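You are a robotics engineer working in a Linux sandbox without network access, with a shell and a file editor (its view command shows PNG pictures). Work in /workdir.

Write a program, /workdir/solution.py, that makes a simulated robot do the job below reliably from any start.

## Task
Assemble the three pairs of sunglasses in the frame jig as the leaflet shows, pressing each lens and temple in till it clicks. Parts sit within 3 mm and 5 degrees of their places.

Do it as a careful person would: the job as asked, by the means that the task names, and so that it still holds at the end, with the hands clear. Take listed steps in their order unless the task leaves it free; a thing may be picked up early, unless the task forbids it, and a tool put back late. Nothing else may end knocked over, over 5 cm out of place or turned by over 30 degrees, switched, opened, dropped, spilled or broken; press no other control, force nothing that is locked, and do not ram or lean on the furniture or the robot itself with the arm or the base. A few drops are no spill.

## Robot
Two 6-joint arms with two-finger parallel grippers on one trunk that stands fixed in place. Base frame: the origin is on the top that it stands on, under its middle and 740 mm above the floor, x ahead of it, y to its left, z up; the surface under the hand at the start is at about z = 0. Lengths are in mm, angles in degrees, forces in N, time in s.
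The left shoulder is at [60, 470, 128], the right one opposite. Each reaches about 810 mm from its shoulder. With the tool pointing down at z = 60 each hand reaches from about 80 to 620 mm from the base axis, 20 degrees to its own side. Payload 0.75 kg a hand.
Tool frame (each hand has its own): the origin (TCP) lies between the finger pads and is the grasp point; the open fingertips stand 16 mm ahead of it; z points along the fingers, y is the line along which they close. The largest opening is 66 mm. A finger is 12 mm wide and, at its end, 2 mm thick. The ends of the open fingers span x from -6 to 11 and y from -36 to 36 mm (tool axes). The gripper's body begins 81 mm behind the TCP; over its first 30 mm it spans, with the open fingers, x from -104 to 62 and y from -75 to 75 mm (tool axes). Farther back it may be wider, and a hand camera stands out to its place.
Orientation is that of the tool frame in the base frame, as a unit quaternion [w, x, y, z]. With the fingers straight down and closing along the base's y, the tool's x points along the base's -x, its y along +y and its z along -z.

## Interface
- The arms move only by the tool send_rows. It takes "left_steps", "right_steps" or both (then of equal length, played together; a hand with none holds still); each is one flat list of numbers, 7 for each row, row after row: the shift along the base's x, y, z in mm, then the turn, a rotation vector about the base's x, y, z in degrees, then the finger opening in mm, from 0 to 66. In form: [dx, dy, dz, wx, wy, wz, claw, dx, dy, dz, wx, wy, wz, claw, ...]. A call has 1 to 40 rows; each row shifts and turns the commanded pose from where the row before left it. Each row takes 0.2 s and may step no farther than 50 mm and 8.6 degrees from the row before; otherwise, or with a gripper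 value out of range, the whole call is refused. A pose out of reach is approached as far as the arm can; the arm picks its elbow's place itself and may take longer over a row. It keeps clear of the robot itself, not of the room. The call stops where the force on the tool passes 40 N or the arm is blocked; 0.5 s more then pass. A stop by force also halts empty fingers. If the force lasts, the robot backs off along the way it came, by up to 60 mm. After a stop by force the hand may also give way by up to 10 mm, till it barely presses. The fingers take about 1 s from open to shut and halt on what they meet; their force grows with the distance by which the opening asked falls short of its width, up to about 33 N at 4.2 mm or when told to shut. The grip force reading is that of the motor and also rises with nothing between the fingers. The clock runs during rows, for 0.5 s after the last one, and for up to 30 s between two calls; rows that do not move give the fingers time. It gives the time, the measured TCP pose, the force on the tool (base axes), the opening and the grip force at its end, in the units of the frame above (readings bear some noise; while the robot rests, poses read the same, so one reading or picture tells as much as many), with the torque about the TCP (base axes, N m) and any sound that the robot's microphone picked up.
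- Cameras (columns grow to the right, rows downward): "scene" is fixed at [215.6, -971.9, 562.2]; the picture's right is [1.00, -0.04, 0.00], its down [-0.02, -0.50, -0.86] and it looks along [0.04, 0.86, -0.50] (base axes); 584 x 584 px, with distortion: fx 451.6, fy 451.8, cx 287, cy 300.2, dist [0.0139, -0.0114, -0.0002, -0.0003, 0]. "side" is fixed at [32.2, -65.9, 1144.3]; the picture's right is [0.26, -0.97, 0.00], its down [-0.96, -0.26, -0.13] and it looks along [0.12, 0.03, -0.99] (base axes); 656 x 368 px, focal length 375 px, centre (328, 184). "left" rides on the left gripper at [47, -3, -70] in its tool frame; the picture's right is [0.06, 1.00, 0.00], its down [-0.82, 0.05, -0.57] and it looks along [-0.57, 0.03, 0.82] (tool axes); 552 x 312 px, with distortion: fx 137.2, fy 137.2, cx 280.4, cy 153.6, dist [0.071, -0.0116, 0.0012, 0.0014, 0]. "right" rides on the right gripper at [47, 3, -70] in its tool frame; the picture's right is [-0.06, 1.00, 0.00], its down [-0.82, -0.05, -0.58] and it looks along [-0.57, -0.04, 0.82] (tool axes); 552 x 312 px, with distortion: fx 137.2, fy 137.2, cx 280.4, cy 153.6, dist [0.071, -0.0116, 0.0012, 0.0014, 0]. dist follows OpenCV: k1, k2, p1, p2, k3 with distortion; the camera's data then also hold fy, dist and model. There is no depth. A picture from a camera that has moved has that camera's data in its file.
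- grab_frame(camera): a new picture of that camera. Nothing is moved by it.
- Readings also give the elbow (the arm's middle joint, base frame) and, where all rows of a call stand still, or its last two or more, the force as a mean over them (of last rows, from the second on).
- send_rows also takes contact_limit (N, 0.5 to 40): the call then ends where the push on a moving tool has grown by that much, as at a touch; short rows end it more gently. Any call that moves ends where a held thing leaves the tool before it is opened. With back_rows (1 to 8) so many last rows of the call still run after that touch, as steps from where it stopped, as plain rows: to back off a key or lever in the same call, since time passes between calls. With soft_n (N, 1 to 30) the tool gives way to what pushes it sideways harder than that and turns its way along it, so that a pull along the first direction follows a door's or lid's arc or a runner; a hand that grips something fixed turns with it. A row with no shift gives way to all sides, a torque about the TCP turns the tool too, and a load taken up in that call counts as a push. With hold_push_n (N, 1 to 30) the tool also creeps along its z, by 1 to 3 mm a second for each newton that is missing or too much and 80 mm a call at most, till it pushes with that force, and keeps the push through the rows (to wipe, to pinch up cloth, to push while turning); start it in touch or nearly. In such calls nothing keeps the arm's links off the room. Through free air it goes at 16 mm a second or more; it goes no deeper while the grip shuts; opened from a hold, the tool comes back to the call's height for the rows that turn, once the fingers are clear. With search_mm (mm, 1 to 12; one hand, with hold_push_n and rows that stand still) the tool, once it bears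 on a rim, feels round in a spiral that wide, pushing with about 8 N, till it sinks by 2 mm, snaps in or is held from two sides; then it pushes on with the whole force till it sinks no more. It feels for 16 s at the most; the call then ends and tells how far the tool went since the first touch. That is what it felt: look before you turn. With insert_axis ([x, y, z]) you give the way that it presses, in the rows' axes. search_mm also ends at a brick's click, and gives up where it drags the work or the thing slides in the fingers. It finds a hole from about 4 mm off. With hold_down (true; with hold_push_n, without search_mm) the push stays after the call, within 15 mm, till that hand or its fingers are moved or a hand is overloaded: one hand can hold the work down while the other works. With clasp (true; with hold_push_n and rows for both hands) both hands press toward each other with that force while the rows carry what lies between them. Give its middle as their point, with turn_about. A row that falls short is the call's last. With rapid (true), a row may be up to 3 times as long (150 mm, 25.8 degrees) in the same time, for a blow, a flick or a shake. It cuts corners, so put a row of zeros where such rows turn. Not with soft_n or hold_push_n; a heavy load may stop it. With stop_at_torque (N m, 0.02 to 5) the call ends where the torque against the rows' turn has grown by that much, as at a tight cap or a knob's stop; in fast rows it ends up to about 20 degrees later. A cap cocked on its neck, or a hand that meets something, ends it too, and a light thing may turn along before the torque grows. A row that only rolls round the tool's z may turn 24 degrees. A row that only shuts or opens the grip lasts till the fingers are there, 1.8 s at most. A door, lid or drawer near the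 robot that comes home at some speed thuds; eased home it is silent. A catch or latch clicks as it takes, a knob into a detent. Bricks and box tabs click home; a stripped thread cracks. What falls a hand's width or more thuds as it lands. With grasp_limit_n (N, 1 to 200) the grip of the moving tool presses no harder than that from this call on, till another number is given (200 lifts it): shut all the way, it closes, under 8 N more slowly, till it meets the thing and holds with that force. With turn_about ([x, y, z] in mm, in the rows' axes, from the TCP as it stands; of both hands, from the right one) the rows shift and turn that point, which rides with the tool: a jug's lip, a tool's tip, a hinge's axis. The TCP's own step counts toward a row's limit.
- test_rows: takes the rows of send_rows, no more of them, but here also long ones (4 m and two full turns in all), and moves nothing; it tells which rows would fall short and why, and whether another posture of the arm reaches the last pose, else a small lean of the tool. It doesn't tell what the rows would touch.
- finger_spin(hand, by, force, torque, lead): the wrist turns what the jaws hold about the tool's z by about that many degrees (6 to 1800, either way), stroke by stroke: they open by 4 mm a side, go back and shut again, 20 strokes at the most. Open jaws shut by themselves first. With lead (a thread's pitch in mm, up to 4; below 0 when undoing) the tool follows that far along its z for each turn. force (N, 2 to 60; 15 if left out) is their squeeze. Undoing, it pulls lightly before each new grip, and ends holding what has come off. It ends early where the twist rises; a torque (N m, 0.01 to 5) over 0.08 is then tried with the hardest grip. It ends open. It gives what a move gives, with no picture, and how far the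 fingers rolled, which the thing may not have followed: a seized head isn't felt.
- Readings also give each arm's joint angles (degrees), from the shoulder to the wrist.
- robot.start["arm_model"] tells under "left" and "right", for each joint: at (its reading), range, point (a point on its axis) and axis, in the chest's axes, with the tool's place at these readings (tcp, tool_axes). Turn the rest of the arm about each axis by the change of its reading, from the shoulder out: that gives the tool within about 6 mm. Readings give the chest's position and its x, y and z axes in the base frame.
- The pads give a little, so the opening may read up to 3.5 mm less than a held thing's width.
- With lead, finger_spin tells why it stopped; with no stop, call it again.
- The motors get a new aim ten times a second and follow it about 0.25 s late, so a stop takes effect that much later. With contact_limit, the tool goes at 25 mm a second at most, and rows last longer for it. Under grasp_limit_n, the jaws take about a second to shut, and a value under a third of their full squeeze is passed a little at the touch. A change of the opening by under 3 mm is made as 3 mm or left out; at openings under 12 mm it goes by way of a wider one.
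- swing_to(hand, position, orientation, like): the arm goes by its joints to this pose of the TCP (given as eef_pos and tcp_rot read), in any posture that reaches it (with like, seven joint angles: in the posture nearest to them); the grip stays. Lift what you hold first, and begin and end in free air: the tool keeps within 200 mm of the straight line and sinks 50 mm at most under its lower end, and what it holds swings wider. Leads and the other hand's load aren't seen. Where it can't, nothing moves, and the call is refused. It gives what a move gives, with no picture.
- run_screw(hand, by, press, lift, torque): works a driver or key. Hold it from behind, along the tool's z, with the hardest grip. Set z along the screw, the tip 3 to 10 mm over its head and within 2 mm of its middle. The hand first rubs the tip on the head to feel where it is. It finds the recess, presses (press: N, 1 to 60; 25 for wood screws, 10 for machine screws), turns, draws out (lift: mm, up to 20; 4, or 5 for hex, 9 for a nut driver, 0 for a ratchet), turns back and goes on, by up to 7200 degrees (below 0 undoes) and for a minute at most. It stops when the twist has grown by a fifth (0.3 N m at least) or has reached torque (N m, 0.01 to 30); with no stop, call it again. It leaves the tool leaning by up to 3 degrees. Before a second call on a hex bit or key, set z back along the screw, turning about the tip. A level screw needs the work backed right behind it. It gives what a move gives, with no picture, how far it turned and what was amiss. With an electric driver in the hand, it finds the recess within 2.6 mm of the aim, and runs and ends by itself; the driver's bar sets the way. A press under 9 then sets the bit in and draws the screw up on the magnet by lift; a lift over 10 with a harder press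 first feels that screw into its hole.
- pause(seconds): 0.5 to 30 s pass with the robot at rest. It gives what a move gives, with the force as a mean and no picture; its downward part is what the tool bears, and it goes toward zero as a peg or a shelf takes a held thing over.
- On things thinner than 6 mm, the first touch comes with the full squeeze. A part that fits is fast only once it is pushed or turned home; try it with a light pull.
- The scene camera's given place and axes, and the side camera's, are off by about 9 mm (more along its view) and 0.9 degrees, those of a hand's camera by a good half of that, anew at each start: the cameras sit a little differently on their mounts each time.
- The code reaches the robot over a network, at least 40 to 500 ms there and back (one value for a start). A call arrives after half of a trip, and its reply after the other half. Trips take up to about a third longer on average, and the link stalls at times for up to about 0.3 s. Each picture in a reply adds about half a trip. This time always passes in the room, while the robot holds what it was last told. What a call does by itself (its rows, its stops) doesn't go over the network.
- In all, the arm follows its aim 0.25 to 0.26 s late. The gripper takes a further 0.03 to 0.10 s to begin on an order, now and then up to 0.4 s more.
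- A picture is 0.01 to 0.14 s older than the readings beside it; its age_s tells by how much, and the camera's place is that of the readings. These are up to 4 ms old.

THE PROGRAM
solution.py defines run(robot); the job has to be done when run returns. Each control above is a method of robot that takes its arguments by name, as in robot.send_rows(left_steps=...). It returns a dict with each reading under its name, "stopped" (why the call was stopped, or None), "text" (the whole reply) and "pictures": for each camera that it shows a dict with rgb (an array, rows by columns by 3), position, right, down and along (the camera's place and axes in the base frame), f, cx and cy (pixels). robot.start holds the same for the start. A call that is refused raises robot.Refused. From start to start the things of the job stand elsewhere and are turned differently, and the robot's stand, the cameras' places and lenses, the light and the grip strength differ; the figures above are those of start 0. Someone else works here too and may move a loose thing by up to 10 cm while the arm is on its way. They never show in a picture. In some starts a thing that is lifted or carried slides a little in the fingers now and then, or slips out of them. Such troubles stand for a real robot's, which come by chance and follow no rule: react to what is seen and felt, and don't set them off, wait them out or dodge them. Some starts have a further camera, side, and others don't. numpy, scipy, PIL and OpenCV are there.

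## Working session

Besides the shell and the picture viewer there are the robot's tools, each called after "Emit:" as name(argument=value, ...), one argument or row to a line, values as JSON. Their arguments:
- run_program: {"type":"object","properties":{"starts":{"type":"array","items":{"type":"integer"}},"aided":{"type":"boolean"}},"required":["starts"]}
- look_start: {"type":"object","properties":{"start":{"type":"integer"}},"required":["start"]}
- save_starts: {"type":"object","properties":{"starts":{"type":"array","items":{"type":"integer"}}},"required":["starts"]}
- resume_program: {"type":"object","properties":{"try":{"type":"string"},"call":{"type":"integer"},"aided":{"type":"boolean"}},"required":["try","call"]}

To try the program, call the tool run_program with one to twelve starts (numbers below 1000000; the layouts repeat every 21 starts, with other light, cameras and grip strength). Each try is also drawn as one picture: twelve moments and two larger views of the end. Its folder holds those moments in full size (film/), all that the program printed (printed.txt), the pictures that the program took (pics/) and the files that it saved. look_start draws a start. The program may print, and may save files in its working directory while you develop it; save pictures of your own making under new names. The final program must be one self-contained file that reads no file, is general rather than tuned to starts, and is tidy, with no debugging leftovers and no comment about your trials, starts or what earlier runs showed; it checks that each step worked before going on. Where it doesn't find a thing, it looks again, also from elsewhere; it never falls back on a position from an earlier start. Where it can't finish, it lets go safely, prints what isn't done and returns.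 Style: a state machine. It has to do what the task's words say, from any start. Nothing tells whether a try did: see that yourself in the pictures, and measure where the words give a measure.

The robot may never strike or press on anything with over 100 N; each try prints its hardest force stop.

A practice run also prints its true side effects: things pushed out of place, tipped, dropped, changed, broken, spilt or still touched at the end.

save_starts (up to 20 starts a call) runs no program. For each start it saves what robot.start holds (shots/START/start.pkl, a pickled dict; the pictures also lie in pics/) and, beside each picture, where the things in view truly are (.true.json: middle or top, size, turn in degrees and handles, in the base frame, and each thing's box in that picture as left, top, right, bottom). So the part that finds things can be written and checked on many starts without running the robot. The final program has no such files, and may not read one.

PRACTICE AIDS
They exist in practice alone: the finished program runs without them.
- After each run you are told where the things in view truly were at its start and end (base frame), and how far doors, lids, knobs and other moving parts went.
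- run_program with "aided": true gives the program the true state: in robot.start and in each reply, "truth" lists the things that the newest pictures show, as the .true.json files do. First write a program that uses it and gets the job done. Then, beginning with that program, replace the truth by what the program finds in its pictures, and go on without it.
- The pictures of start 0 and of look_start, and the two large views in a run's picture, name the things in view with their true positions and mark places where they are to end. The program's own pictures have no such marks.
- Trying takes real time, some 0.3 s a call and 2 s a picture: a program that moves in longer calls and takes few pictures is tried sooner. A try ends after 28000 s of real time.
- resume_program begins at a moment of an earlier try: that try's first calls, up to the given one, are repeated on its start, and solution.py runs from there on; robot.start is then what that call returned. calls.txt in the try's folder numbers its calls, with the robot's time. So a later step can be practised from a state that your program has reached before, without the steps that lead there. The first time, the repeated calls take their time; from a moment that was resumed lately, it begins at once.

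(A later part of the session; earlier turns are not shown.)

```bash
cd /workdir; cat src/j_job.py
```

```text
# ---------------------------------------------------------------- the job, as a state machine

PLACES = ([("front", colour, 0) for colour in STATIONS]
          + [(kind, colour, side) for kind in ("lens", "temple") for side in (1, -1) for colour in STATIONS])
FRAME_REDNESS = {"red": 1.7, "brown": 0.98, "black": 0.57}
REDNESS = {"front": FRAME_REDNESS, "temple": FRAME_REDNESS, "lens": {"red": 0.52, "brown": 1.15, "black": 0.1}}
SQUEEZE = {"front": 200, "lens": 12, "temple": 200}
MOST_TRIES, MOST_SETBACKS, MOST_REFUSALS = 18, 45, 3
FEELERS, LEVEL = np.array([(0, 13, 0), (9, 0, 0), (0, -13, 0), (-9, 0, 0)]), 0.08
PLUG_TWIST = {1: 2.0, -1: -1.6}
PLUG_AIMS = [(-0.1, -0.4), (-0.1, -0.4), (-0.3, -0.8), (0.2, -0.7), (-0.5, -0.4), (0, 0), (-0.4, -1.1), (0.4, -0.2)]


def name(place):
    kind, colour, side = place
    return f"the {colour} pair's {['', 'left ', 'right '][side]}{kind}"


def station(colour):
    return shift(STATIONS[colour], 0, JIG_TOP)


def identify(parts, places):
    """Gives the places of one kind to the parts whose colour and hand suit them best."""
    gains = np.zeros((len(parts), len(places)))
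    for (row, part), (column, (kind, colour, side)) in itertools.product(enumerate(parts), enumerate(places)):
        misfit = abs(part.redness - REDNESS[kind][colour]) / (0.4 if kind == "lens" else 0.3 * REDNESS[kind][colour])
        gains[row, column] = (misfit < 1) * (3 - 2 * misfit + side * part.leftness + part.quality)
    owners = {}
    for row, column in zip(*linear_sum_assignment(gains.clip(0), maximize=True)):
        part, (_, colour, side) = parts[row], places[column]
        if gains[row, column] > 0:
            owners[places[column]], part.colour = part, colour
            if side == -part.side:
                part.pose = twin(part).pose
                part.set_side(side)
    return owners


class Job:
    """Each state is a method that does one step, checks it, and returns the next state."""

    def __init__(self, robot):
        self.robot, self.room = robot, Room([Arm(robot, "left"), Arm(robot, "right")])
        self.filled, self.tries = {}, dict.fromkeys(PLACES, 0)
        self.uncalibrated, self.searches, self.setbacks = list(self.room.arms), 0, []
        self.place = self.part = self.move = None

    def run(self, state):
        while state != self.finish:
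            print(state.__name__.upper(), 't', self.robot.t, 'cpu', time.process_time())  # dev
            try:
                state = state()
            except Exception as trouble:
                print('SETBACK', trouble, traceback.format_exc().split('\n')[-6:-4] if isinstance(trouble, Setback) else traceback.format_exc())  # dev
                self.setbacks.append(trouble)
                state = self.recover if len(self.setbacks) < MOST_SETBACKS + 5 else self.finish
        self.finish()

    # ------------------------------------------------------------ getting to know the workplace

    def prepare(self):
        """Raises both hands and calibrates each arm on the jig."""
        room = self.room
        for arm in room.arms:
            arm.anchor()
            if arm.pose[2, 3] < 200:
                arm.travel([arm.reach(raised(arm.pose, 200 - arm.pose[2, 3]))])
        while self.uncalibrated:
            arm = self.uncalibrated[0]
            room.park(arm.other)
            calibrate(room, arm)
            self.uncalibrated.pop(0)
            if self.uncalibrated:
                arm.other.mount = arm.mount
        return self.search

    def search(self):
        """Looks over the whole workplace, each time from other directions, for the parts that are still missing."""
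        room, shots = self.room, []
        self.searches += 1
        for arm in room.arms[::-1]:
            room.park(arm.other)
            shots += survey(room, arm, (70, 0, 35, -35)[self.searches % 4])
        print('survey', [shot.n for shot in shots])  # dev
        room.fixtures.update(find_fixtures(shots))
        shots = screened(shots, room.fixtures)
        if not room.parts and "tray" in room.fixtures:
            room.parts = [Part("lens", room.fixtures["tray"][0] @ shift(x, y, POST_TOP), int(np.sign(y))) for x, y, _ in POSTS]
            for lens in room.parts:
                lens.leftness = lens.side
        if self.place is not None and self.place[0] == "lens":
            self.gather(Part("lens", None, self.place[2], self.place[1]), 1, shots)
        for kind, count in (("front", 3), ("temple", 6), ("temple", 6)):
            self.gather(Part(kind), count - sum(part.kind == kind and part.colour != "none" for part in room.parts), shots)
        return self.choose

    def gather(self, shape, count, shots):
        """Takes note of so many more parts of a shape, as far as the pictures show them."""
        room = self.room
        if count > 0:
            shots = without_flanks(shots, room.fixtures) if shape.kind == "temple" else shots
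            found = spot(shape, without(shots, room.hiding(shape) if shape.kind == "lens" else room.parts), room.relief())
            print('   spotted', shape.kind, [(round(part.quality, 2), *part.middle.round().tolist()) for part in found[:count + 1]])  # dev
            room.parts += [part for part in found if part.quality > LIKELY[shape.kind] and overlap(part, room.parts) < 0.8][:count]

    def inspect(self):
        """Looks at a part from close by and from several sides; looks around if it is not where it was."""
        room, part = self.room, self.part
        part.looks += 1
        astray = part.kind == "lens" and abs(part.leftness) < 0.5
        arms = room.arms[::1 if part.middle[1] > (20 if part.kind == "front" else 120) else -1]
        shots = close_ups(room, arms, part.points, *{"front": (130, 3), "lens": (125, 2 + 2 * astray), "temple": (115, 4)}[part.kind])
        others, floor, before = room.hiding(part), room.relief(), part.middle
        shots, part.quality = without(screened(shots, room.fixtures), others), 0
        if part.kind == "temple":
            shots = without_flanks(shots, room.fixtures)
        if shots:
            examine(part, shots, floor)
            print('   inspect', part, [shot.n for shot in shots], part.quality, part.middle, 'moved', norm(part.middle - before))  # dev
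            if part.quality < (CERTAIN if part.kind == "temple" else SURE[part.kind]):
                area = [np.clip([middle - 170, middle + 170], *limits) for middle, limits in zip(part.middle, WORKPLACE)]
                lost = part.quality < SURE[part.kind]
                part.prefer([found for found in spot(part, shots, floor, area, 4)
                             if overlap(found, others) < 0.8 and (lost or overlap(found, [part]) > 0.3)])
            if part.quality < CERTAIN and (astray or part.kind == "temple"):
                part.prefer([examine(variant, shots, floor) for variant in variants(part)])
        if part.quality > (SURE if part.looks < 2 else LIKELY)[part.kind] and norm(part.middle - before) < 25:
            part.known, part.redness = True, redness(part, shots)
            if astray or part.kind == "temple":
                part.leftness += leftness(part, shots)
            print('   known', part.redness, part.leftness, part.face)  # dev
        elif part.quality < LIKELY[part.kind] - 0.08 or part.looks > 3:
            room.parts.remove(part)
        return self.choose

    # ------------------------------------------------------------ deciding

    def goal(self, place):
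        """Where a part is brought before it is pressed home, and the front that takes it."""
        kind, colour, side = place
        if kind == "front":
            return station(colour), None
        front = self.filled["front", colour, 0]
        if kind == "lens":
            return front.pose @ shift(0, side * EYE_CENTRE, RIM_TOP), front
        return front.pose @ shift(*SOCKET_MOUTH * [1, side, 1]) @ rz(PLUG_TWIST[side]), front

    def open_places(self):
        """The places of the leaflet's current step that are still to be filled."""
        places = [place for place in PLACES if place not in self.filled and self.tries[place] < MOST_TRIES
                  and (place[0] == "front" or ("front", place[1], 0) in self.filled)]
        return [place for place in places if place[0] == places[0][0]]

    def choose(self):
        """Picks the next thing to do."""
        snapshot(self.robot, self)  # dev
        room = self.room
        self.place, self.move = None, None
        for arm in room.arms:
            arm.clicked = False
        if len(self.setbacks) >= MOST_SETBACKS:
            return self.finish
        for place in [place for place, part in self.filled.items() if not part.known]:
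            self.filled.pop(place).done = False
        unknown = [part for part in room.loose if not part.known]
        if unknown:
            self.part = max(unknown, key=lambda part: (part.kind == "front", part.kind == "lens", part.quality))
            return self.inspect
        places = self.open_places()
        if not places:
            return self.finish
        kind = places[0][0]
        parts = [part for part in room.loose if part.kind == kind]
        for part in parts:
            part.colour = "none"
        owners = identify(parts, [place for place in PLACES if place[0] == kind and place not in self.filled])
        for place, part in owners.items():
            if kind == "front" and place in places and is_seated(part.pose, station(place[1])):
                return self.fill(place, part)
        if kind == "front":
            places.sort(key=lambda place: len(lying_over(carry(station(place[1]), front_spine()),
                                                         [part for part in room.loose if part is not owners.get(place)], 13, -FAR)))
        elif kind == "temple":
            places = ([place for place in places if place in owners and owners[place].upside_down]
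                      + [place for place in places if place[2] == places[0][2]])
        self.place = min(places, key=lambda place: self.tries[place] // 4)
        if self.place not in owners:
            self.tries[self.place] += 2
            return self.search
        self.part = owners[self.place]
        return self.plan

    def plan(self):
        """Finds a grip for the chosen part; if there is none, or others are in the way, something is set aside first."""
        room, part = self.room, self.part
        goal, front = self.goal(self.place)
        in_eye = (part.kind == "lens" and not part.upside_down and part.refusals < MOST_REFUSALS
                  and norm(difference(part.pose, goal) * [1, 1, 0, 0, 0, 0.4]) < 7)
        if in_eye:
            part.pose = raised(goal, -1)
        move = best_move(room, part, "turn over") if part.upside_down else best_move(room, part, "assemble", goal, front)
        move = move or best_move(room, part, "set aside")
        self.tries[self.place] += 1
        if move is None:
            part.known = False
            raise Setback(f"{name(self.place)} cannot be gripped")
        if in_eye:
            self.move = move
            return self.ease_in
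        self.move = first_move(room, move)
        print('   for', name(self.place), ':', self.move.purpose, self.move.part, self.move.part.middle, self.move.arm.side, 'cost', self.move.cost, 'open', self.move.grip.opening, self.move.grip.held[:3, 3], self.move.grip.held[:3, 2], [str(b) for b in self.move.blockers])  # dev
        return self.pick

    def fill(self, place, part):
        self.filled[place], part.done, part.known = part, True, True
        print('DONE', name(place))  # dev
        return self.choose

    # ------------------------------------------------------------ taking and laying down

    def pick(self):
        """Looks at the part once more from right above, takes it, and lifts it."""
        room, move = self.room, self.move
        part, arm, grip = move.part, move.arm, move.grip
        room.park(arm.other)
        arm.claw = grip.opening
        room.go(arm, backed(part.pose @ grip.taking, 28))
        shots = without(screened([arm.look()], room.fixtures), room.hiding(part))
        found = fit_part(part, shots, part.pose, information(1.5, 1.5, 1, 1, 1, 1))
        print('   hover', shots[0].n, found.score, found.count, difference(found.pose, part.pose))  # dev
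        if found.score < 0.5 and part.looks < 3:
            part.known = False
            raise Setback(f"a {part.kind} is no longer where it was")
        part.pose, part.known, part.refusals, part.looks = found.pose, False, 0, 0
        tool = part.pose @ grip.taking
        tips, play = carry(tool, finger_skin(grip.opening)), (grip.opening - grip.width) / 6.5
        if (tips[:, 2] - room.relief()(tips)).min() < 2.5:
            arm.descend(backed(tool, 9), PADS, play)
            arm.glide(tool, 4, np.array([0, 0, -2.5]))
        else:
            arm.lower(tool, PADS, 9, play, 4)
        print('   down', carry(arm.pose, PADS) - carry(tool, PADS), (tips[:, 2] - room.relief()(tips)).min())  # dev
        edgewise = self.grasp(arm, part, grip)
        held = by_faces(grip.held) if edgewise else grip.held
        arm.load, arm.grip = part, held @ shift(*(inverse(tool) @ arm.pose)[:3, 3] * [1, 0, 1])
        for pose in way_up(room, arm):
            arm.glide(pose, 8)
        self.check_load(arm, False)
        if edgewise or (part.kind == "temple" and part.quality < 0.6):
            return self.set_down
        if move.purpose == "assemble":
            return {"front": self.seat, "lens": self.lay_in, "temple": self.plug_in}[part.kind]
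        if move.purpose == "turn over":
            return self.hand_over if part.kind == "temple" else self.tip_over
        return self.set_down

    def grasp(self, arm, part, grip):
        """Shuts the fingers on a part; tells whether it is a temple that has turned on edge between them."""
        arm.shut(SQUEEZE[part.kind])
        print('   shut', arm.opening)  # dev
        edgewise = part.kind == "temple" and EMPTY < arm.opening < TEMPLE_THICKNESS
        if not edgewise and abs(arm.opening - grip.width) > (3.5 if part.kind == "lens" else 2.3):
            arm.relax()
            self.let_go(arm, max(grip.opening, arm.opening + 8))
            raise Setback(f"the fingers did not get hold of a {part.kind}")
        return edgewise

    def check_load(self, arm, settled=True):
        if arm.opening < EMPTY:
            raise Setback(f"a {arm.load.kind} has slipped from the fingers")
        return measure_load(self.room, arm, settled)

    @staticmethod
    def let_go(arm, opening, retreat=None):
        """Opens the fingers where they are and draws them away, upwards unless a shift of the tool is given."""
        if arm.load is not None:
            arm.load.pose, arm.load = arm.pose @ inverse(arm.grip), None
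        arm.set_claw(opening, 4)
        arm.glide(backed(arm.pose, 28) if retreat is None else arm.pose @ retreat, 8)

    def set_down(self):
        """Lays the held part on a bare place of the mat."""
        room = self.room
        arm = next(arm for arm in room.arms if arm.load is not None)
        part, pose = arm.load, free_place(room, arm, resting(arm.load, arm.grip))
        print('   place', pose[:3, 3], heading(pose[:3, 2]))  # dev
        room.go(arm, raised(pose @ arm.grip, 30))
        self.check_load(arm)
        arm.glide(raised(pose @ arm.grip, 8))
        arm.glide(pose @ arm.grip, 4, np.array([0, 0, -1.5]))
        arm.relax()
        self.let_go(arm, arm.opening + 10)
        part.pose = pose
        return self.choose

    def tip_over(self):
        """Turns a lens over by tilting it beyond upright close over the mat and letting it go."""
        room, arm = self.room, self.move.arm
        lens, pose = arm.load, free_place(room, arm, arm.grip @ ry(TIPPED) @ inverse(arm.grip))
        room.go(arm, raised(pose @ arm.grip, 30))
        arm.glide(pose @ arm.grip)
        self.let_go(arm, arm.opening + 16)
        lens.pose, lens.leftness = fallen(lens, pose, room.relief()), 0.03 * lens.side
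        return self.choose

    def hand_over(self):
        """Turns a temple over by passing it, upright, to the other hand."""
        room, giver = self.room, self.move.arm
        temple, taker = giver.load, giver.other
        pose, grip = meeting(room, giver)
        print('   meeting', pose[:3, 3], heading(pose[:3, 0]))  # dev
        room.go(giver, pose @ giver.grip)
        self.check_load(giver)
        tool, taker.claw = temple.pose @ grip, 36
        room.go(taker, tool @ shift(z=-50))
        taker.look()  # dev
        taker.glide(tool)
        taker.look()  # dev
        taker.shut(SQUEEZE["temple"])
        print('   taken', taker.opening, difference(taker.pose, tool))  # dev
        if not EMPTY < taker.opening < 9:
            self.let_go(taker, 36, shift(z=-50))
            raise Setback("the other hand did not get hold of the temple")
        taker.load, taker.grip = temple, inverse(temple.pose) @ taker.pose
        self.let_go(giver, 26, shift(z=-45))
        room.park(giver)
        return self.set_down

    # ------------------------------------------------------------ assembling

    def seat(self):
        """Lowers a front into its station; whether it sits there is seen when it is inspected next."""
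        room, arm = self.room, self.move.arm
        front, goal = arm.load, station(arm.load.colour)
        room.go(arm, raised(goal @ arm.grip, 30))
        shot, = without([self.check_load(arm)], room.parts, 2)
        jig = fit(lambda at, reach: JIG.observe(shot, at, reach), np.eye(4), information(1.5, 1.5, 1.5, 0.3, 0.3, 0.3), (2, 1, 0.7))
        print('   jig', jig.score, jig.count, difference(jig.pose, np.eye(4)))  # dev
        tool, middle = jig.pose @ goal @ arm.grip, inverse(arm.grip)[:3, 3]
        arm.lower(raised(tool, 8), middle, 6, 1.2)
        arm.glide(tool, 3, np.array([0, 0, -4.0]))
        print('   seat', difference(arm.pose @ inverse(arm.grip), jig.pose @ goal))  # dev
        arm.relax()
        self.let_go(arm, arm.opening + 10)
        front.pose = goal
        return self.choose

    def lay_in(self):
        """Lowers a lens over its eye till the fingertips are just clear of the rim, and lets it go.

        A lens that stirs in the fingers on its way down, or meets the rim too soon, is raised and measured anew.
        """
        room, arm = self.room, self.move.arm
        lens, (eye, front) = arm.load, self.goal(self.place)
        for last in (False, False, True):
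            clear_of_rim = first_reached(arm, [raised(eye @ arm.grip, height) for height in (70, 55)])
            if clear_of_rim is not None:
                room.go(arm, clear_of_rim)
                self.check_load(arm)
            room.go(arm, raised(eye @ arm.grip, 30))
            goal, opening = register(room, self.check_load(arm), front) @ eye, arm.opening
            tool, middle = goal @ arm.grip, inverse(arm.grip)[:3, 3]
            tool = raised(tool, goal[2, 3] - carry(tool, finger_skin(opening))[:, 2].min() + 2.2)
            short = arm.lower(tool, middle, 8, 0.8)
            if last or (short < 1.5 and abs(arm.opening - opening) < 0.1):
                break
            print('   anew', short, arm.opening - opening)  # dev
            arm.glide(raised(arm.pose, 25), 8)
        print('   laid', difference(arm.pose @ inverse(arm.grip), goal), carry(arm.pose, finger_skin(arm.opening))[:, 2].min() - goal[2, 3])  # dev
        arm.set_claw(arm.opening + 3.3, 4)
        self.let_go(arm, arm.opening + 5)
        lens.pose, lens.known = raised(goal, -1), True
        arm.set_claw(0, 5)
        return self.press

    def on_lens(self):
        """Tool pose with the shut fingertips on the middle of the lens in hand, if that lies level in its eye."""
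        lens = self.move.part
        held, middle = lens.pose @ self.move.grip.held, carry(lens.pose, (-1, 0, LENS_THICKNESS))
        return pinch(middle, heading(-held[:3, 0]), -np.degrees(np.arcsin(held[2, 0])), True)

    def ease_in(self):
        """Feels whether a lens lies level in its eye; if it does not, strokes it in from its high side."""
        room, arm, tool = self.room, self.move.arm, self.on_lens()
        if norm(difference(arm.pose, tool)[:3]) > 50:
            room.park(arm.other)
            room.go(arm, raised(tool, 30))
        arm.set_claw(0, 5)
        for force in (5, 6, 7):
            spots = np.array([arm.feel(shift(*step) @ raised(tool, -1)) for step in FEELERS * [1, self.place[2], 1]])
            slope = np.linalg.lstsq(np.c_[spots[:, :2], np.ones(len(spots))], spots[:, 2], rcond=None)[0] * [1, 1, 0]
            print('   felt', slope * 100, spots[:, 2] - carry(tool, PADS)[2], self.peek())  # dev
            if norm(slope) < LEVEL:
                break
            arm.stroke(shift(*unit(slope) * [9, 15, 0]) @ tool, -8 * unit(slope), force)
            print('   stroked', self.peek())  # dev
        return self.press

    def press(self):
        """Presses the middle of a lens with the shut fingers till it clicks."""
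        arm, lens, tool = self.move.arm, self.move.part, self.on_lens()
        arm.descend(raised(tool, 6), PADS, 2.5)
        arm.glide(raised(tool, -2), 3, np.zeros(3))
        for _ in arm.pressing(4, 32 if lens.refusals else 24):
            print('   F', _, carry(arm.pose, PADS) - carry(tool, PADS), arm.reply[arm.side + '_force'], arm.clicked)  # dev
            if not arm.clicked and carry(arm.pose, PADS)[2] < carry(tool, PADS)[2] - 4.5:
                lens.known, lens.leftness = False, 0.0
                raise Setback("a lens has missed its eye")
        if not arm.clicked:
            arm.lift_off(20)
        if arm.clicked:
            return self.withdraw
        lens.refusals += 1
        print('   refused', self.peek())  # dev
        if lens.refusals < MOST_REFUSALS:
            return self.ease_in
        lens.known, lens.leftness = False, 0.0
        raise Setback("a lens does not click")

    def plug_in(self):
        """Steers a temple's plug into its socket under both cameras' eyes and pushes it till it clicks."""
        room, arm = self.room, self.move.arm
        temple, (socket, front) = arm.load, self.goal(self.place)
        room.go(arm, raised(socket @ arm.grip, 30))
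        self.check_load(arm)
        arm.other.claw = OPEN
        mouth, watch = socket, watch_point(room, arm.other, socket)
        if watch is not None:
            room.go(arm.other, watch)
        for aside in PLUG_AIMS:
            tip = inverse(arm.grip)[:3, 3]
            arm.descend(raised(mouth @ arm.grip, 12), tip)
            arm.sink(tip, mouth[:3, 3] + [0, 0, 7])
            mouth = measure_plug(room, arm, front, watch is not None) @ socket
            print('   leftness', temple.leftness)  # dev
            if watch is not None and temple.leftness * temple.side < 0:
                raise Setback("the temple belongs to the other side")
            if self.find_socket(arm, mouth, mouth[:3, 3] + [*aside, 0]) and self.push_home(arm, mouth):
                return self.withdraw
            arm.glide(raised(arm.pose, 9), 3)
            arm.glide(raised(mouth @ arm.grip, 28))
            self.check_load(arm)
        raise Setback("the temple did not click")

    @staticmethod
    def find_socket(arm, mouth, aim):
        """Brings the plug to an aim in the socket's mouth and starts it in; tells whether it got there."""
        tip, miss = inverse(arm.grip)[:3, 3], difference(mouth, arm.load.pose)
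        print('   over', miss)  # dev
        if norm(miss[:2]) > 2.5 or norm(miss[3:5]) > 2.5 or abs(miss[5]) > 2:
            return False
        miss = arm.sink(tip, aim + [0, 0, 1.2])
        print('   mouth', miss)  # dev
        if norm(miss[:2]) > 0.8:
            return False
        for _ in range(3):
            miss = aim - carry(arm.pose, tip)
            if miss[2] < 2:
                arm.inch(tip, np.r_[miss[:2] * (miss[2] < -0.3), -1.5], (1, 1, 0.6), False)
                print('   in', carry(arm.pose, tip) - mouth[:3, 3])  # dev
        return True

    @staticmethod
    def push_home(arm, mouth):
        """Pushes lightly till the plug has sunk in, and only then hard; tells whether it clicked."""
        def is_in():
            return 2 < mouth[2, 3] - (arm.pose @ inverse(arm.grip))[2, 3] < PLUG_LENGTH + 2.5

        for _ in range(3):
            for force in arm.pressing(3):
                print('   F', force, difference(arm.pose @ inverse(arm.grip), mouth), arm.reply[arm.side + '_force'], arm.opening, arm.clicked)  # dev
                if force >= 6 and not is_in():
                    break
            if arm.clicked:
                break
            arm.relax()
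            if not is_in():
                break
        return arm.clicked

    def withdraw(self):
        """Takes the hand off a lens or a temple that has clicked."""
        arm, part, (goal, front) = self.move.arm, self.move.part, self.goal(self.place)
        arm.relax()
        if part.kind == "temple":
            self.let_go(arm, 20, shift(z=-40))
            part.pose = raised(goal, -PLUG_LENGTH)
        else:
            arm.glide(raised(arm.pose, 30), 8)
            part.pose = raised(goal, LENS_SEAT - RIM_TOP)
            front.model = Model(front.model.pieces + [carry(inverse(front.pose) @ part.pose, part.model.pieces[0])])
        return self.fill(self.place, part)

    # ------------------------------------------------------------ setbacks and the end

    def recover(self):
        """Gets clear, notes what has been dropped, and lays down what is still held."""
        if self.uncalibrated:
            return self.prepare
        if self.move is not None and self.move.arm.clicked and self.move.purpose == "assemble" and self.move.part.kind != "front":
            return self.withdraw
        room = self.room
        for arm in room.arms:
            arm.set_claw(arm.claw)
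            if arm.load is not None and arm.opening < EMPTY:
                part, arm.load = arm.load, None
                part.pose, part.leftness = fallen(part, arm.pose @ inverse(arm.grip), room.relief()), np.clip(part.leftness, -0.04, 0.04)
            if room.gauge(arm)(arm.body(arm.q)).min() < 10:
                arm.glide(raised(arm.pose, 20), 8)
        holders = [arm for arm in room.arms if arm.load is not None]
        if holders:
            room.park(holders[0].other)
            return self.set_down
        return self.choose if self.searches else self.search

    def finish(self):
        """Lets go of what could not be laid down, takes the hands away, and tells what is not done."""
        for arm in self.room.arms:
            try:
                if arm.load is not None:
                    below = self.room.gauge(arm)(arm.body(arm.q)).min()
                    while below > 3:
                        arm.glide(raised(arm.pose, -below))
                        below = self.room.gauge(arm)(arm.body(arm.q)).min()
                    self.let_go(arm, arm.opening + 10)
                self.room.park(arm)
            except Exception as trouble:
                print(f"The {arm.side} hand could not be taken away: {trouble}.")
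        missing = [name(place) for place in PLACES if place not in self.filled]
        print("Not done: " + ", ".join(missing) + "." if missing else "All three pairs are assembled.")
        if self.setbacks:
            print("Setbacks on the way: " + "; ".join(map(str, self.setbacks)) + ".")


def is_seated(pose, goal):
    miss = difference(pose, goal)
    print('   seated?', miss) if norm(miss[:2]) < 10 else None  # dev
    return norm(miss[:2]) < 2.5 and miss[2] < 1.8 and norm(miss[3:]) < 2.5


def fallen(part, pose, floor):
    """A guess at where a part lies that has fallen from a pose."""
    middle = carry(pose, part.spine).mean(0)
    rest = rz(heading(pose[:3, 2])) @ lying(part.side, WORKING_FACE) if part.kind == "temple" else rz(heading(pose[:3, 0]))
    return shift(*middle[:2], floor(middle)) @ rest


def run(robot):
    job = Job(robot)
    job.run(job.prepare)
```

```bash
cd /workdir; cat src/d_arm.py src/e_calibration.py src/f_room.py
```

```text
# ---------------------------------------------------------------- an arm

class Setback(Exception):
    """A step did not go as planned and has to be tried anew."""


FRICTION_BAND = np.array([0.18, 0.6, 0.4, 0.2, 0.2, 0.2])
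IDLE_BAND, LOAD_FRICTION = np.array([0.16, 0.46, 0.33, 0.14, 0.21, 0.17]), np.array([0, 0.5, 0.3, 0.3, 0, 0])
CREEP = np.array([0.17, 0.03, 0.1, 0.2, 0.2, 0.2])
JOINT_STIFFNESS = np.array([43.0, 265.0, 227.0, 78.0, 37.0, 10.4])
WEIGHT_SHARES, SAG = np.array([0.27, 0.465, 0.265]), np.array([0, 0.19, 0.11, 0.47, 0.25, 0])
STEP_NOISE = np.array([0.04, 0.06, 0.06, 0.15, 0.07, 0.15])
OPEN, EMPTY, MID_REACH = 66.0, 1.5, 350.0


def sagging(q):
    """How far the arm's own weight turns each joint."""
    heights = [WEIGHT_SHARES @ np.array(links(np.zeros(3), q + step))[:, 2, 3] for step in np.r_[[np.zeros(6)], 0.01 * np.eye(6)]]
    return SAG * (heights[0] - heights[1:]) / 0.01


class Friction:
    """Running estimate of how the joints follow their aims.

    A joint only creeps until its aim lies beyond a lead plus or minus a band; both grow with the weight
    that it bears. Whenever the tool is told to turn, it also takes up a small unknown twist, which stays
    as long as it is only shifted.
    """

    def __init__(self):
        self.state, self.sag = np.r_[np.zeros(6), IDLE_BAND, 0, 0, 0], np.zeros(6)
        self.spread = np.diag(np.r_[0.25 * FRICTION_BAND, 0.25 * FRICTION_BAND, 0, 0, 0] ** 2)

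    def band(self, sag):
        return self.state[6:12] + LOAD_FRICTION * np.abs(sag)

    def aim(self, q, way=0):
        """The aims that bring the joints to rest at q, each turning its way."""
        sag = sagging(q)
        return q + self.state[:6] - sag + way * self.band(sag)

    def disturb(self, drift, twist=0.0):
        if twist:
            self.state[12:] = self.spread[12:] = self.spread[:, 12:] = 0
        self.spread += np.diag(np.r_[drift * FRICTION_BAND * [0.3, 1, 1, 1, 1, 0.3], 0.3 * drift * FRICTION_BAND, [twist] * 3] ** 2)

    def pull(self, gaps, twisting):
        return gaps + twisting @ self.state[12:] - self.state[:6] + self.sag

    def response(self, gaps, twisting):
        """How far the joints will move; twisting tells how a twist of the tool changes their aims."""
        pull, band = self.pull(gaps, twisting), self.band(self.sag)
        return pull - (1 - CREEP) * np.clip(pull, -band, band)

    def slack(self, gaps, twisting):
        """How far the aims could grow before the joints move."""
        return np.maximum(self.band(self.sag) - self.pull(gaps, twisting), 0)

    def learn(self, gaps, twisting, moved, noise):
        pull, band = self.pull(gaps, twisting), self.band(self.sag)
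        way = np.where(np.abs(moved) > CREEP * band + 1.5 * noise, np.sign(moved), np.sign(pull) * (np.abs(pull) > band))
        share = np.where(way == 0, CREEP, 1)
        rows = np.c_[-np.diag(share), -np.diag(way * (1 - CREEP)), share[:, None] * twisting]
        gain = self.spread @ rows.T @ np.linalg.inv(rows @ self.spread @ rows.T + np.diag(noise**2))
        self.state += gain @ (moved - share * pull + way * (1 - CREEP) * band)
        self.state[6:12] = np.clip(self.state[6:12], 0.3 * IDLE_BAND, 3 * IDLE_BAND)
        self.spread -= gain @ rows @ self.spread


class Arm:
    """One arm with its camera. Poses are true ones in the jig's frame, joints are as they are read."""

    def __init__(self, robot, side):
        self.robot, self.side, self.sign = robot, side, 1 if side == "left" else -1
        start = robot.start
        self.shoulder = np.add(start["chest position"], start["arm_model"][side]["point"][1])
        self.mount, self.offsets, self.friction = shift(-MID_REACH), np.zeros(6), Friction()
        self.claw, self.load, self.grip, self.other, self.clicked = OPEN, None, np.eye(4), None, False
        self.note(start)
        self.command, self.adrift = self.read_pose, True
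        self.view = Shot(start["pictures"][side])
        self.read_camera = self.camera = inverse(self.read_pose) @ self.view.pose

    def note(self, reply):
        w, x, y, z = reply[self.side + "_tcp_rot"]
        self.read_pose = frame(Rotation.from_quat([x, y, z, w]).as_matrix(), reply[self.side + "_eef_pos"])
        q = backward(self.shoulder, self.read_pose)
        angles = np.delete(reply[self.side + "_joint angles"], 2) * np.where([1, 0, 0, 1, 0, 1], -self.sign, 1)
        slopes = jacobian(self.shoulder, q)
        self.q = q + np.linalg.solve(slopes.T @ slopes + 0.7 * np.eye(6), 0.7 * np.clip(angles - q, -0.5, 0.5))
        self.opening, self.reply, self.friction.sag = reply[self.side + "_grip_width"], reply, sagging(self.q)

    def hear(self, reply):
        self.note(reply)
        self.other.note(reply)
        self.clicked |= any(sound in str(reply.get("heard")) for sound in ("snap", "click"))

    def place(self, q):
        return self.mount @ forward(self.shoulder, q + self.offsets)

    @property
    def pose(self):
        return self.place(self.q)

    @property
    def aim(self):
        return backward(self.shoulder, self.command)

    def joints(self, pose):
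        """Joints for a pose; None where it is out of reach."""
        q = backward(self.shoulder, inverse(self.mount) @ pose)
        if q is None or (q - self.offsets < JOINT_LOW).any() or (q - self.offsets > JOINT_HIGH).any():
            return None
        return q - self.offsets

    def reach(self, pose):
        """Joints for a pose or, where that is just too far, for one a little nearer."""
        inward = unit(carry(self.mount, self.shoulder) - carry(pose, (0, 0, -HAND)))
        for way in np.arange(0, 12, 0.25):
            q = self.joints(shift(*way * inward) @ pose)
            if q is not None:
                return q
        raise Setback(f"the {self.side} arm cannot reach that far")

    def bulk(self, q):
        """Points on the hand's body and the forearm."""
        elbow, _, tool = links(self.shoulder, q + self.offsets)
        return carry(self.mount, np.r_[carry(tool, HAND_SKIN), carry(elbow @ ry(q[2] - 90), FOREARM_SKIN)])

    def body(self, q):
        """Points on the forearm, the hand, its fingers and its load."""
        points = finger_skin(self.claw if self.load is None else self.opening)
        if self.load is not None:
            points = np.r_[points, carry(inverse(self.grip), self.load.spine)]
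        return np.r_[self.bulk(q), carry(self.place(q), points)]

    def anchor(self):
        """Gives the arm an absolute goal where it is, so that its commanded pose is known exactly."""
        goal = forward(self.shoulder, self.friction.aim(self.q))
        x, y, z, w = Rotation.from_matrix(goal[:3, :3]).as_quat().tolist()
        try:
            self.hear(self.robot.swing_to(hand=self.side, position=goal[:3, 3].tolist(), orientation=[w, x, y, z],
                                          like=self.reply[self.side + "_joint angles"]))
            self.command, self.adrift = self.read_pose if self.reply["stopped"] else goal, False
        except self.robot.Refused:
            pass

    def send(self, commands, **options):
        """Sends one row for each commanded pose; tells whether all of them ran."""
        for first in range(0, len(commands), 40):
            poses = [self.command, *commands[first:first + 40]]
            rows = [float(v) for a, b in zip(poses, poses[1:]) for v in (*difference(b, a), self.claw)]
            self.hear(self.robot.send_rows(**{self.side + "_steps": rows}, **options))
            if self.reply["stopped"] or "out of reach" in self.reply["text"]:
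                self.command, self.adrift = self.read_pose, True
                return False
            self.command = poses[-1]
        return True

    def hindrance(self):
        return Setback(f"the {self.side} arm was stopped on its way ({self.reply['stopped'] or 'out of reach'})")

    def play(self, aims, **options):
        return self.send([forward(self.shoulder, aim) for aim in aims], **options)

    def paced(self, aims, length=45.0, angle=8.2):
        """The aims with as many between them as the limits of a row ask for."""
        rows, last = [], self.aim
        for aim in aims:
            ways = [forward(self.shoulder, q) for q in np.linspace(last, aim, 9)]
            longest = np.max([(norm(step[:3]) / length, norm(step[3:]) / angle)
                              for step in map(difference, ways[1:], ways)])
            rows += list(np.linspace(last, aim, int(8 * longest) + 2)[1:])
            last = aim
        return rows

    def drive(self, aims, length=45.0):
        self.friction.disturb(0.06, 0.25)
        if not self.play(self.paced(aims, length)):
            raise self.hindrance()

    def travel(self, waypoints):
        """A quick move by the joints through free air."""
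        before = [self.q, *waypoints][-2]
        way = np.sign(waypoints[-1] - before) * (np.abs(waypoints[-1] - before) > FRICTION_BAND)
        aims = [self.friction.aim(q) for q in waypoints[:-1]] + [self.friction.aim(waypoints[-1], way)]
        self.drive(np.repeat(aims, 2, axis=0), 45.0 if self.load is None else 32.0)
        self.friction.disturb(0.15)
        self.learn_from(before, 0.35 * FRICTION_BAND + 0.1)

    def learn_from(self, before, noise):
        twisting = np.linalg.inv(jacobian(self.shoulder, self.q))[:, 3:]
        self.friction.learn(self.aim - before, twisting, self.q - before, noise)

    def line(self, goal, pace):
        """Joints along the straight way to a pose, and the way each joint turns there."""
        poses = between(self.pose, goal, steps_needed(self.pose, goal, pace, pace / 2))
        path = np.array([self.q] + [self.reach(pose) for pose in poses])
        return path, np.clip(np.diff(path, axis=0) * len(poses) / 0.04, -1, 1)

    def glide(self, goal, pace=6.0, force=None):
        """A straight move in which each joint's aim leads it by its friction, ending in a push if one is given."""
        path, ways = self.line(goal, pace)
        aims = list(map(self.friction.aim, path, [ways[0], *ways]))
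        if force is not None:
            aims += list(aims[-1] + np.linspace(0, 1, 2 + int(norm(force) / 3))[1:, None] * self.strain(force))
        self.drive(aims + aims[-1:])
        if force is None and not self.adrift:
            self.learn_from(path[0], 0.2 * FRICTION_BAND + 0.06)

    def descend(self, goal, point, tolerance=1.5):
        """Glides down to a pose, if need be anew, till a point on the tool is near its place and the shoulder leads."""
        if self.adrift:
            self.anchor()
        for again in (True, True, True, False):
            shoulder = self.q[1]
            self.glide(goal)
            miss = carry(goal, point) - carry(self.pose, point)
            print('   descend', miss, difference(goal, self.pose)[3:], self.q[1] - shoulder)  # dev
            if not again or (norm(miss * [1, 1, 0.35]) < tolerance and self.q[1] > shoulder + 0.08):
                return
            self.glide(raised(goal, 16))

    def strain(self, force):
        """The turn of the joints' aims with which the fingertips exert a force."""
        slopes = jacobian(self.shoulder, self.q)
        levers = slopes[:3] + np.radians(np.cross(slopes[3:].T, FINGERTIP * self.read_pose[:3, 2])).T
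        return np.degrees(np.degrees(levers.T @ (force @ self.mount[:3, :3])) / 1000 / JOINT_STIFFNESS)

    def pressing(self, step, most=32):
        """Presses down harder and harder till a click is heard, yielding each force."""
        base = self.friction.aim(self.q, self.line(raised(self.pose, -1), 6)[1][-1])
        for force in range(step, most + 1, step):
            if self.clicked or not self.play(self.paced([base + self.strain(np.array([0, 0, -force]))] * 3)):
                return
            yield force

    def relax(self):
        """Puts each aim in the middle of its joint's band, so that the arm neither presses nor creeps."""
        self.drive([self.friction.aim(self.q)])

    def lift_off(self, height):
        self.relax()
        self.glide(raised(self.pose, height), 8)

    def touch(self, goal, force):
        """Sets the fingertips down at a pose with a light push."""
        self.descend(raised(goal, 8), PADS, 2.5)
        self.glide(goal, 3, np.array([0, 0, -force]))

    def feel(self, goal):
        """Where the fingertips meet what lies at a pose."""
        self.touch(goal, 3)
        spot = carry(self.pose, PADS)
        self.lift_off(18)
        return spot

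    def stroke(self, goal, step, force):
        """Sets the fingertips down at a pose and draws them a step along."""
        self.touch(goal, force)
        path, ways = self.line(shift(*step) @ raised(self.pose, -1.5), 1.5)
        strain = self.strain(force * (0.5 * unit(step) - [0, 0, 1]))
        aims = [self.friction.aim(q, way) + strain for q, way in zip(path, [ways[0], *ways])]
        self.drive(aims + aims[-1:])
        self.lift_off(18)

    def inch(self, point, miss, weights=(1, 1, 0.3), free=True):
        """One small shift of the command, chosen so that a point on the tool makes up for a miss.

        The shoulder is kept bearing on its friction, so that the tool can go on sinking evenly.
        """
        aiming = np.linalg.inv(jacobian(self.shoulder, self.aim))
        slopes = np.array([carry(self.place(self.q + 0.01 * step), point) for step in np.eye(6)]).T
        slopes = 100 * (slopes - carry(self.pose, point)[:, None])
        before, gaps, random = self.q, self.aim - self.q, np.random.default_rng(0)
        best = np.zeros(3)
        for spread in (10, 4, 1.5, 0.5, 0.15):
            shifts = np.r_[[best], best + random.normal(0, spread, (2000, 3))]
            ahead = gaps + shifts @ aiming[:, :3].T
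            moves, slack = self.friction.response(ahead, aiming[:, 3:]), self.friction.slack(ahead, aiming[:, 3:])
            cost = norm(np.c_[(moves @ slopes.T - miss) * weights, 0.05 * shifts, 0.12 * moves * norm(slopes.T), 6 * slack[:, 1]])
            best = shifts[np.where(norm(shifts) > 1.1, cost, np.inf).argmin()]
        if not self.send([shift(*best) @ self.command] * 2):
            raise self.hindrance()
        if free:
            self.friction.disturb(0.04)
            self.friction.learn(self.aim - before, aiming[:, 3:], self.q - before, STEP_NOISE)

    def sink(self, point, goal, patience=2):
        """Lowers a point on the tool in small steps, steering it over a goal, till it is there or bears on something."""
        miss, stalls = goal - carry(self.pose, point), 0
        for _ in range(16):
            if miss[2] > -0.5 or norm(miss[:2]) > 3 or stalls == patience:
                break
            self.inch(point, np.maximum(miss, [-np.inf, -np.inf, min(-1.2, miss[2] / 3)]), free=miss[2] < -2.5)
            before, miss = miss, goal - carry(self.pose, point)
            stalls += -2.5 < miss[2] < before[2] + 0.3
        return miss

    def lower(self, goal, point, height, tolerance, patience=2):
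        """Brings a point on the tool down to its place at a pose, from some height on in small steps; tells how far above it stays."""
< truncated lines 302-306 >
...ce:
                return -miss[2]
            self.glide(raised(goal, height + 16))
        raise Setback(f"the {self.side} arm cannot be steered finely enough")

    def set_claw(self, claw, rows=3, **options):
        """Opens or shuts the fingers while the arm stands still."""
        self.claw = min(claw, OPEN)
        self.send([self.command] * rows, **options)

    def shut(self, squeeze):
        self.set_claw(0, 10, grasp_limit_n=squeeze)

    def look(self):
        """A picture with the fingers masked out."""
        shot = Shot(self.robot.grab_frame(camera=self.side)["pictures"][self.side])
        shot.q, shot.opening, shot.tool = self.q, self.opening, self.pose
        shot.pose = shot.tool @ self.camera
        shot.free &= 1 - shot.cover(fingers(self.opening), shot.tool, 2)
        return shot

    def foresee(self, tool):
        """The camera as it would stand with the tool in a pose, and what its fingers would leave free."""
        shot = copy.copy(self.view)
        shot.pose = tool @ self.camera
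        shot.free = self.view.free & 1 - shot.cover(fingers(self.claw if self.load is None else self.opening), tool, 2)
        return shot

    def viewpoint(self, target, distance, yaw, tilt=0.0, lean=0.0):
        """Tool pose from which the camera has a clear sight of a point."""
        return shift(*target) @ rz(yaw) @ DOWN @ ry(-tilt) @ rx(lean) @ shift(*[0.1 * distance, 0, -distance] - self.camera[:3, 3])
# ---------------------------------------------------------------- calibration on the fingers and the jig

def in_tool_frame(arm, shot):
    bare = copy.copy(shot)
    bare.pose, bare.free = arm.read_camera, whole(shot.rgb)
    return bare


def calibrate_camera(arm, shots):
    """Finds where the camera truly sits on the hand."""
    shots = [in_tool_frame(arm, shot) for shot in shots]
    found = fit_fingers(shots, find_fingers(shots[0], shots[0].opening))
    if found.score > 0.6:
        arm.camera = inverse(found.pose) @ arm.read_camera
    return found.score > 0.6


def sighting(shot, found):
    """What a fit of the jig tells: the joints, the jig's pose before the camera, and its weight."""
    spread = np.linalg.inv(found.certainty + 1e-6 * np.eye(6)) + np.diag([0.15, 0.15, 0.15, 0.04, 0.04, 0.04]) ** 2
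    axes = np.kron(np.eye(2), found.pose[:3, :3])
    return shot.q, inverse(shot.pose) @ found.pose, np.linalg.cholesky(np.linalg.inv(spread)).T @ axes


def calibrate_joints(arm, sightings):
    """Finds the arm's place beside the jig and the zero of its joints."""
    q, seen, _ = sightings[0]
    first = forward(arm.shoulder, q) @ arm.camera @ seen
    spreads = np.array([50, 50, 1.0, 20, 0.4, 0.6, 3.0, 2.0, 4.0])

    def mount(x):
        return inverse(shift(first[0, 3] + x[0], first[1, 3] + x[1], x[2]) @ rz(heading(first[:3, 0]) + x[3]))

    def misses(x):
        jigs = [mount(x) @ forward(arm.shoulder, q + np.r_[0, x[4:]]) @ arm.camera @ seen for q, seen, _ in sightings]
        return np.concatenate([s[2] @ difference(jig, np.eye(4)) for s, jig in zip(sightings, jigs)] + [x / spreads])

    x = least_squares(misses, np.zeros(9), loss="soft_l1", f_scale=2.0).x
    arm.mount, arm.offsets = mount(x), np.r_[0, x[4:]]
    return np.sqrt(np.mean(misses(x) ** 2))


CALIBRATION_VIEWS = [  # point on the jig, distance, yaw, tilt, lean and finger opening, for the right arm
    ((0, 0, 12), 210, 110, 18, 0, 45), ((-20, 20, 12), 200, 90, 58, 0, 25), ((20, 0, 12), 200, 45, 35, 0, 66),
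    ((0, -20, 12), 200, -10, 30, 0, 35), ((-50, -30, 12), 190, 10, 0, -12, 15), ((-20, 0, 12), 170, 70, 10, 0, 66)]


def first_reached(arm, poses):
    return next((q for q in map(arm.joints, poses) if q is not None), None)


def first_sighting(room, arm):
    """Looks for the jig from high up, at one place after another."""
    for x, y, yaw in ((0, 0, 60), (-20, -90, 45), (-20, 90, 75), (-80, 0, 20)):
        q = arm.joints(arm.viewpoint((x, y, 0), 330, -arm.sign * yaw, 12))
        if q is not None:
            room.go(arm, q)
            shot = arm.look()
            found = find_jig(shot)
            if found.score > 0.5 and found.count > 150:
                return shot, found
    raise Setback("the jig is not to be seen")


def calibrate(room, arm):
    """Measures the camera's place against the fingers, and the arm's against the jig."""
    arm.claw = OPEN
    shots = [arm.look()]
    calibrate_camera(arm, shots)
    shot, found = first_sighting(room, arm)
    seen = [(shot, found)]
    calibrate_joints(arm, [sighting(shot, found)])
    for target, distance, yaw, tilt, lean, claw in CALIBRATION_VIEWS:
        mirror = -arm.sign
        q = first_reached(arm, [arm.viewpoint(np.subtract(target, (0.6 * nearer, nearer, 0)) * (1, mirror, 1), distance,
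                                          mirror * yaw, tilt + 0.15 * nearer, mirror * lean) for nearer in (0, 30, 60, 90)])
        if q is None:
            continue
        arm.claw = claw
        room.go(arm, q)
        shot = arm.look()
        shots.append(shot)
        found = fit_jig(shot, np.eye(4))
        if len(seen) < 3 and found.score < 0.6:
            found = max(found, find_jig(shot), key=lambda each: each.score * (norm(each.pose[:3, 3]) < 45))
        if found.score > 0.5:
            seen.append((shot, found))
            calibrate_joints(arm, [sighting(*pair) for pair in seen])
    if not calibrate_camera(arm, shots) or len(seen) < 4 or calibrate_joints(arm, [sighting(*pair) for pair in seen]) > 5:
        raise Setback(f"the {arm.side} arm's measures of the jig do not agree")
    print("calibrated", arm.side, len(seen), calibrate_joints(arm, [sighting(*pair) for pair in seen]), arm.offsets, difference(inverse(arm.mount), np.eye(4)), [round(f.score, 2) for _, f in seen])  # dev
# ---------------------------------------------------------------- the parts, and keeping clear of things

class Part:
    """A front, a lens or a temple. Its colour is that of its pair; side is 1 for left and -1 for right."""

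    def __init__(self, kind, pose=None, side=-1, colour=None):
        self.kind, self.pose, self.colour = kind, pose, colour
        self.known, self.done, self.refusals, self.looks = False, False, 0, 0
        self.quality, self.redness, self.leftness = 0.0, 0.0, 0.0
        self.set_side(side)

    def set_side(self, side):
        self.side = side
        if self.kind == "front":
            self.model, self.spine = Model(front_pieces()), front_spine()
            self.stamp = stamp((self.spine, 1, 0))
        elif self.kind == "lens":
            self.model, self.spine = Model(lens_pieces(side), "tinted"), lens_spine(side)
            self.stamp = stamp((self.spine, 1, 0), (level(eye_ring(5) * [1, side], 1.2), -0.7, 0))
        else:
            self.model, self.spine = Model(temple_pieces(side)), temple_spine(side)
            beyond = np.array([2.5 * self.spine[-1] - 1.5 * self.spine[-2], (0, 0, -6)])
            self.stamp = stamp((self.spine[3:], 0.93, -0.35), (self.spine[:3], 0.07, 0.25), (beyond, -0.15, 0))

    @property
    def points(self):
        return carry(self.pose, self.spine)

    @property
    def middle(self):
        return self.points.mean(0)

    @property
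    def face(self):
        """Which side of a lying temple is on top."""
        return 1 if self.pose[2, 1] > 0 else -1

    @property
    def upside_down(self):
        """Whether a part has to be turned over first; a lens then looks like one of the other hand."""
        return self.face != WORKING_FACE if self.kind == "temple" else self.leftness * self.side < 0

    def prefer(self, rivals):
        """Takes on the pose of a rival that suits the pictures clearly better."""
        best = max(rivals, key=lambda rival: rival.quality, default=self)
        if best.quality > max(self.quality + 0.05, LIKELY[self.kind]):
            self.pose, self.quality = best.pose, best.quality
            self.set_side(best.side)
            print('   instead', self.quality, self.middle)  # dev

    def __str__(self):  # dev
        return f"{self.colour} {self.kind} {self.side}"  # dev


def stamp(*groups):
    """Points with a weight for each of the two cues; the points of a group share its weights."""
    return (np.concatenate([points for points, *_ in groups]),
            np.concatenate([np.tile(weights, (len(points), 1)) / len(points) for points, *weights in groups]))


WORKING_FACE = -1
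LIKELY, SURE, CERTAIN = {"front": 0.3, "lens": 0.3, "temple": 0.33}, {"front": 0.5, "lens": 0.4, "temple": 0.5}, 0.72
PART_RADIUS, ARM_RADIUS, SHOULDER_RADIUS, FAR = 3.3, 9.0, 118.0, 30.0


class Room:
    """What stands where, and ways for the arms between it."""

    def __init__(self, arms):
        self.arms, self.parts = arms, []
        arms[0].other, arms[1].other = arms[1], arms[0]
        self.fixtures = {"jig": (np.eye(4), [JIG_PLATE] + SEATS)}

    @property
    def loose(self):
        return [part for part in self.parts if not part.done]

    def hiding(self, part):
        """The parts whose pixels are left out when a part is looked at; a lens lies on a front, not under it."""
        return [other for other in self.parts if other is not part and (other.known or other.quality > SURE[other.kind])
                and (part.kind, other.kind) != ("lens", "front")]

    def relief(self):
        """A function that gives the height of the fixtures under points."""
        chart = Chart(*WORKPLACE, 2.0)
        cells, heights = chart.points(0), np.zeros(chart.grid.shape[:2])
        for name, (pose, pieces) in self.fixtures.items():
            for piece in pieces if name != "leaflet" else []:
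                heights = np.maximum(heights, covered(cells, pose, piece, 0) * piece[:, 2].max())

        def floor(points):
            index = np.clip(np.rint((points[..., :2] - chart.grid[0, 0]) / chart.cell), 0, np.subtract(heights.shape, 1))
            return heights[tuple(np.moveaxis(index.astype(int), -1, 0))]
        return floor

    def gauge(self, arm, skip=(), ground=0.0):
        """A function that gives the distance of points, up to a limit, from all but the arm and the skipped things."""
        other, shoulder = arm.other, carry(arm.mount, arm.shoulder)
        blocks = [*self.fixtures.values(), (arm.mount, TRUNK), (other.mount @ shift(*other.shoulder[:2]), PEDESTAL),
                  (arm.mount @ shift(*arm.shoulder[:2]), PEDESTAL), (np.eye(4), NEIGHBOURS)]
        blocks = [(inverse(pose), np.min(pieces, 1), np.max(pieces, 1)) for pose, pieces in blocks]
        things = [part.points for part in self.parts if part not in (*skip, arm.load, other.load)]
        trees = [(cKDTree(np.concatenate(things)), PART_RADIUS)] if things else []
        if other not in skip:
            trees.append((cKDTree(other.body(other.q)), ARM_RADIUS))

        def distance(points):
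            nearest = np.minimum(np.minimum(points[:, 2] - ground, FAR), norm(points - shoulder) - SHOULDER_RADIUS)
            for into, low, high in blocks:
                local = carry(into, points)
                near = ((local > low.min(0) - FAR) & (local < high.max(0) + FAR)).all(1)
                if near.any():
                    beyond = np.maximum(low - local[near, None], local[near, None] - high)
                    gaps = norm(np.maximum(beyond, 0)) + np.minimum(beyond.max(-1), 0)
                    nearest[near] = np.minimum(nearest[near], gaps.min(1))
            for tree, radius in trees:
                nearest = np.minimum(nearest, tree.query(points, distance_upper_bound=radius + FAR)[0] - radius)
            return nearest
        return distance

    @staticmethod
    def is_free(arm, start, goal, distance, margin):
        """Whether a move by the joints keeps the margin, or near its ends as much as these have."""
        bodies = [arm.body(q) for q in np.linspace(start, goal, 4)]
        length = 3 * norm(np.diff(bodies, axis=0)).max()
        count, ends = int(length / margin) + 2, [distance(bodies[0]).min(), distance(bodies[-1]).min()]
        for k in sorted(range(1, count), key=lambda k: -(k & -k)):
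            way = length * k / count
            needed = min(margin, ends[0] - 2 + 0.15 * way, ends[1] - 2 + 0.15 * (length - way))
            if distance(arm.body(start + (goal - start) * k / count)).min() < max(needed, 1):
                return False
        return True

    @staticmethod
    def escapes(arm, q):
        """Joints with the tool higher, drawn back, or drawn in towards the shoulder."""
        pose, up = arm.place(q), np.array([0, 0, 1.0])
        inward, back = unit((carry(arm.mount, arm.shoulder) - pose[:3, 3]) * [1, 1, 0]), -pose[:3, 2]
        moves = [height * up for height in (35, 80, 150)] + [60 * back, 130 * back, 90 * inward + 50 * up, 60 * inward + 170 * up]
        reached = [arm.joints(shift(*move) @ pose) for move in moves]
        return [each for each in reached if each is not None] + [q - [0, angle, 0, 0, 0, 0] for angle in (5, 12, 24)]

    def route(self, arm, goal, skip=()):
        """Waypoints of a free way to the goal's joints."""
        distance = self.gauge(arm, skip)
        spare = [home(arm), *self.escapes(arm, arm.q), *self.escapes(arm, goal)]
        random = np.random.default_rng(0)
        for margin, extra in ((20, 0), (10, 0), (10, 25), (7, 60)):
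            for end in (arm.q, goal) * extra:
                spare.append(np.clip(end + random.normal([0, -8, 0, 0, 0, 0], [12, 10, 15, 15, 15, 15]), JOINT_LOW, JOINT_HIGH))
            stops = np.array([arm.q, goal] + [q for q in spare if distance(arm.body(q)).min() > margin])
            costs, free = effort(stops[:, None], stops) + 8, set()
            while True:
                total, previous = dijkstra(costs, indices=1, return_predecessors=True)
                if np.isinf(total[0]):
                    break
                path = [0]
                while path[-1] != 1:
                    path.append(previous[path[-1]])
                for a, b in zip(path, path[1:]):
                    if (a, b) not in free and not self.is_free(arm, stops[a], stops[b], distance, margin):
                        costs[a, b] = costs[b, a] = 0
                        break
                    free.add((a, b))
                else:
                    return list(stops[path[1:]])
        raise Setback(f"the {arm.side} arm finds no free way")

    def go(self, arm, goal, skip=()):
        if arm.adrift:
            arm.anchor()
        arm.travel(self.route(arm, arm.reach(goal) if goal.ndim == 2 else goal, skip))

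    def park(self, arm):
        if np.abs(arm.q - home(arm)).max() > 5:
            self.go(arm, home(arm))
            arm.anchor()


def effort(start, goal):
    return np.abs(goal - start) @ [1.5, 1.5, 1, 0.5, 0.5, 0.4]


def home(arm):
    """Joints with the hand high up and out of the other arm's way."""
    return backward(arm.shoulder, shift(300, arm.sign * 420, 250) @ DOWN)
```

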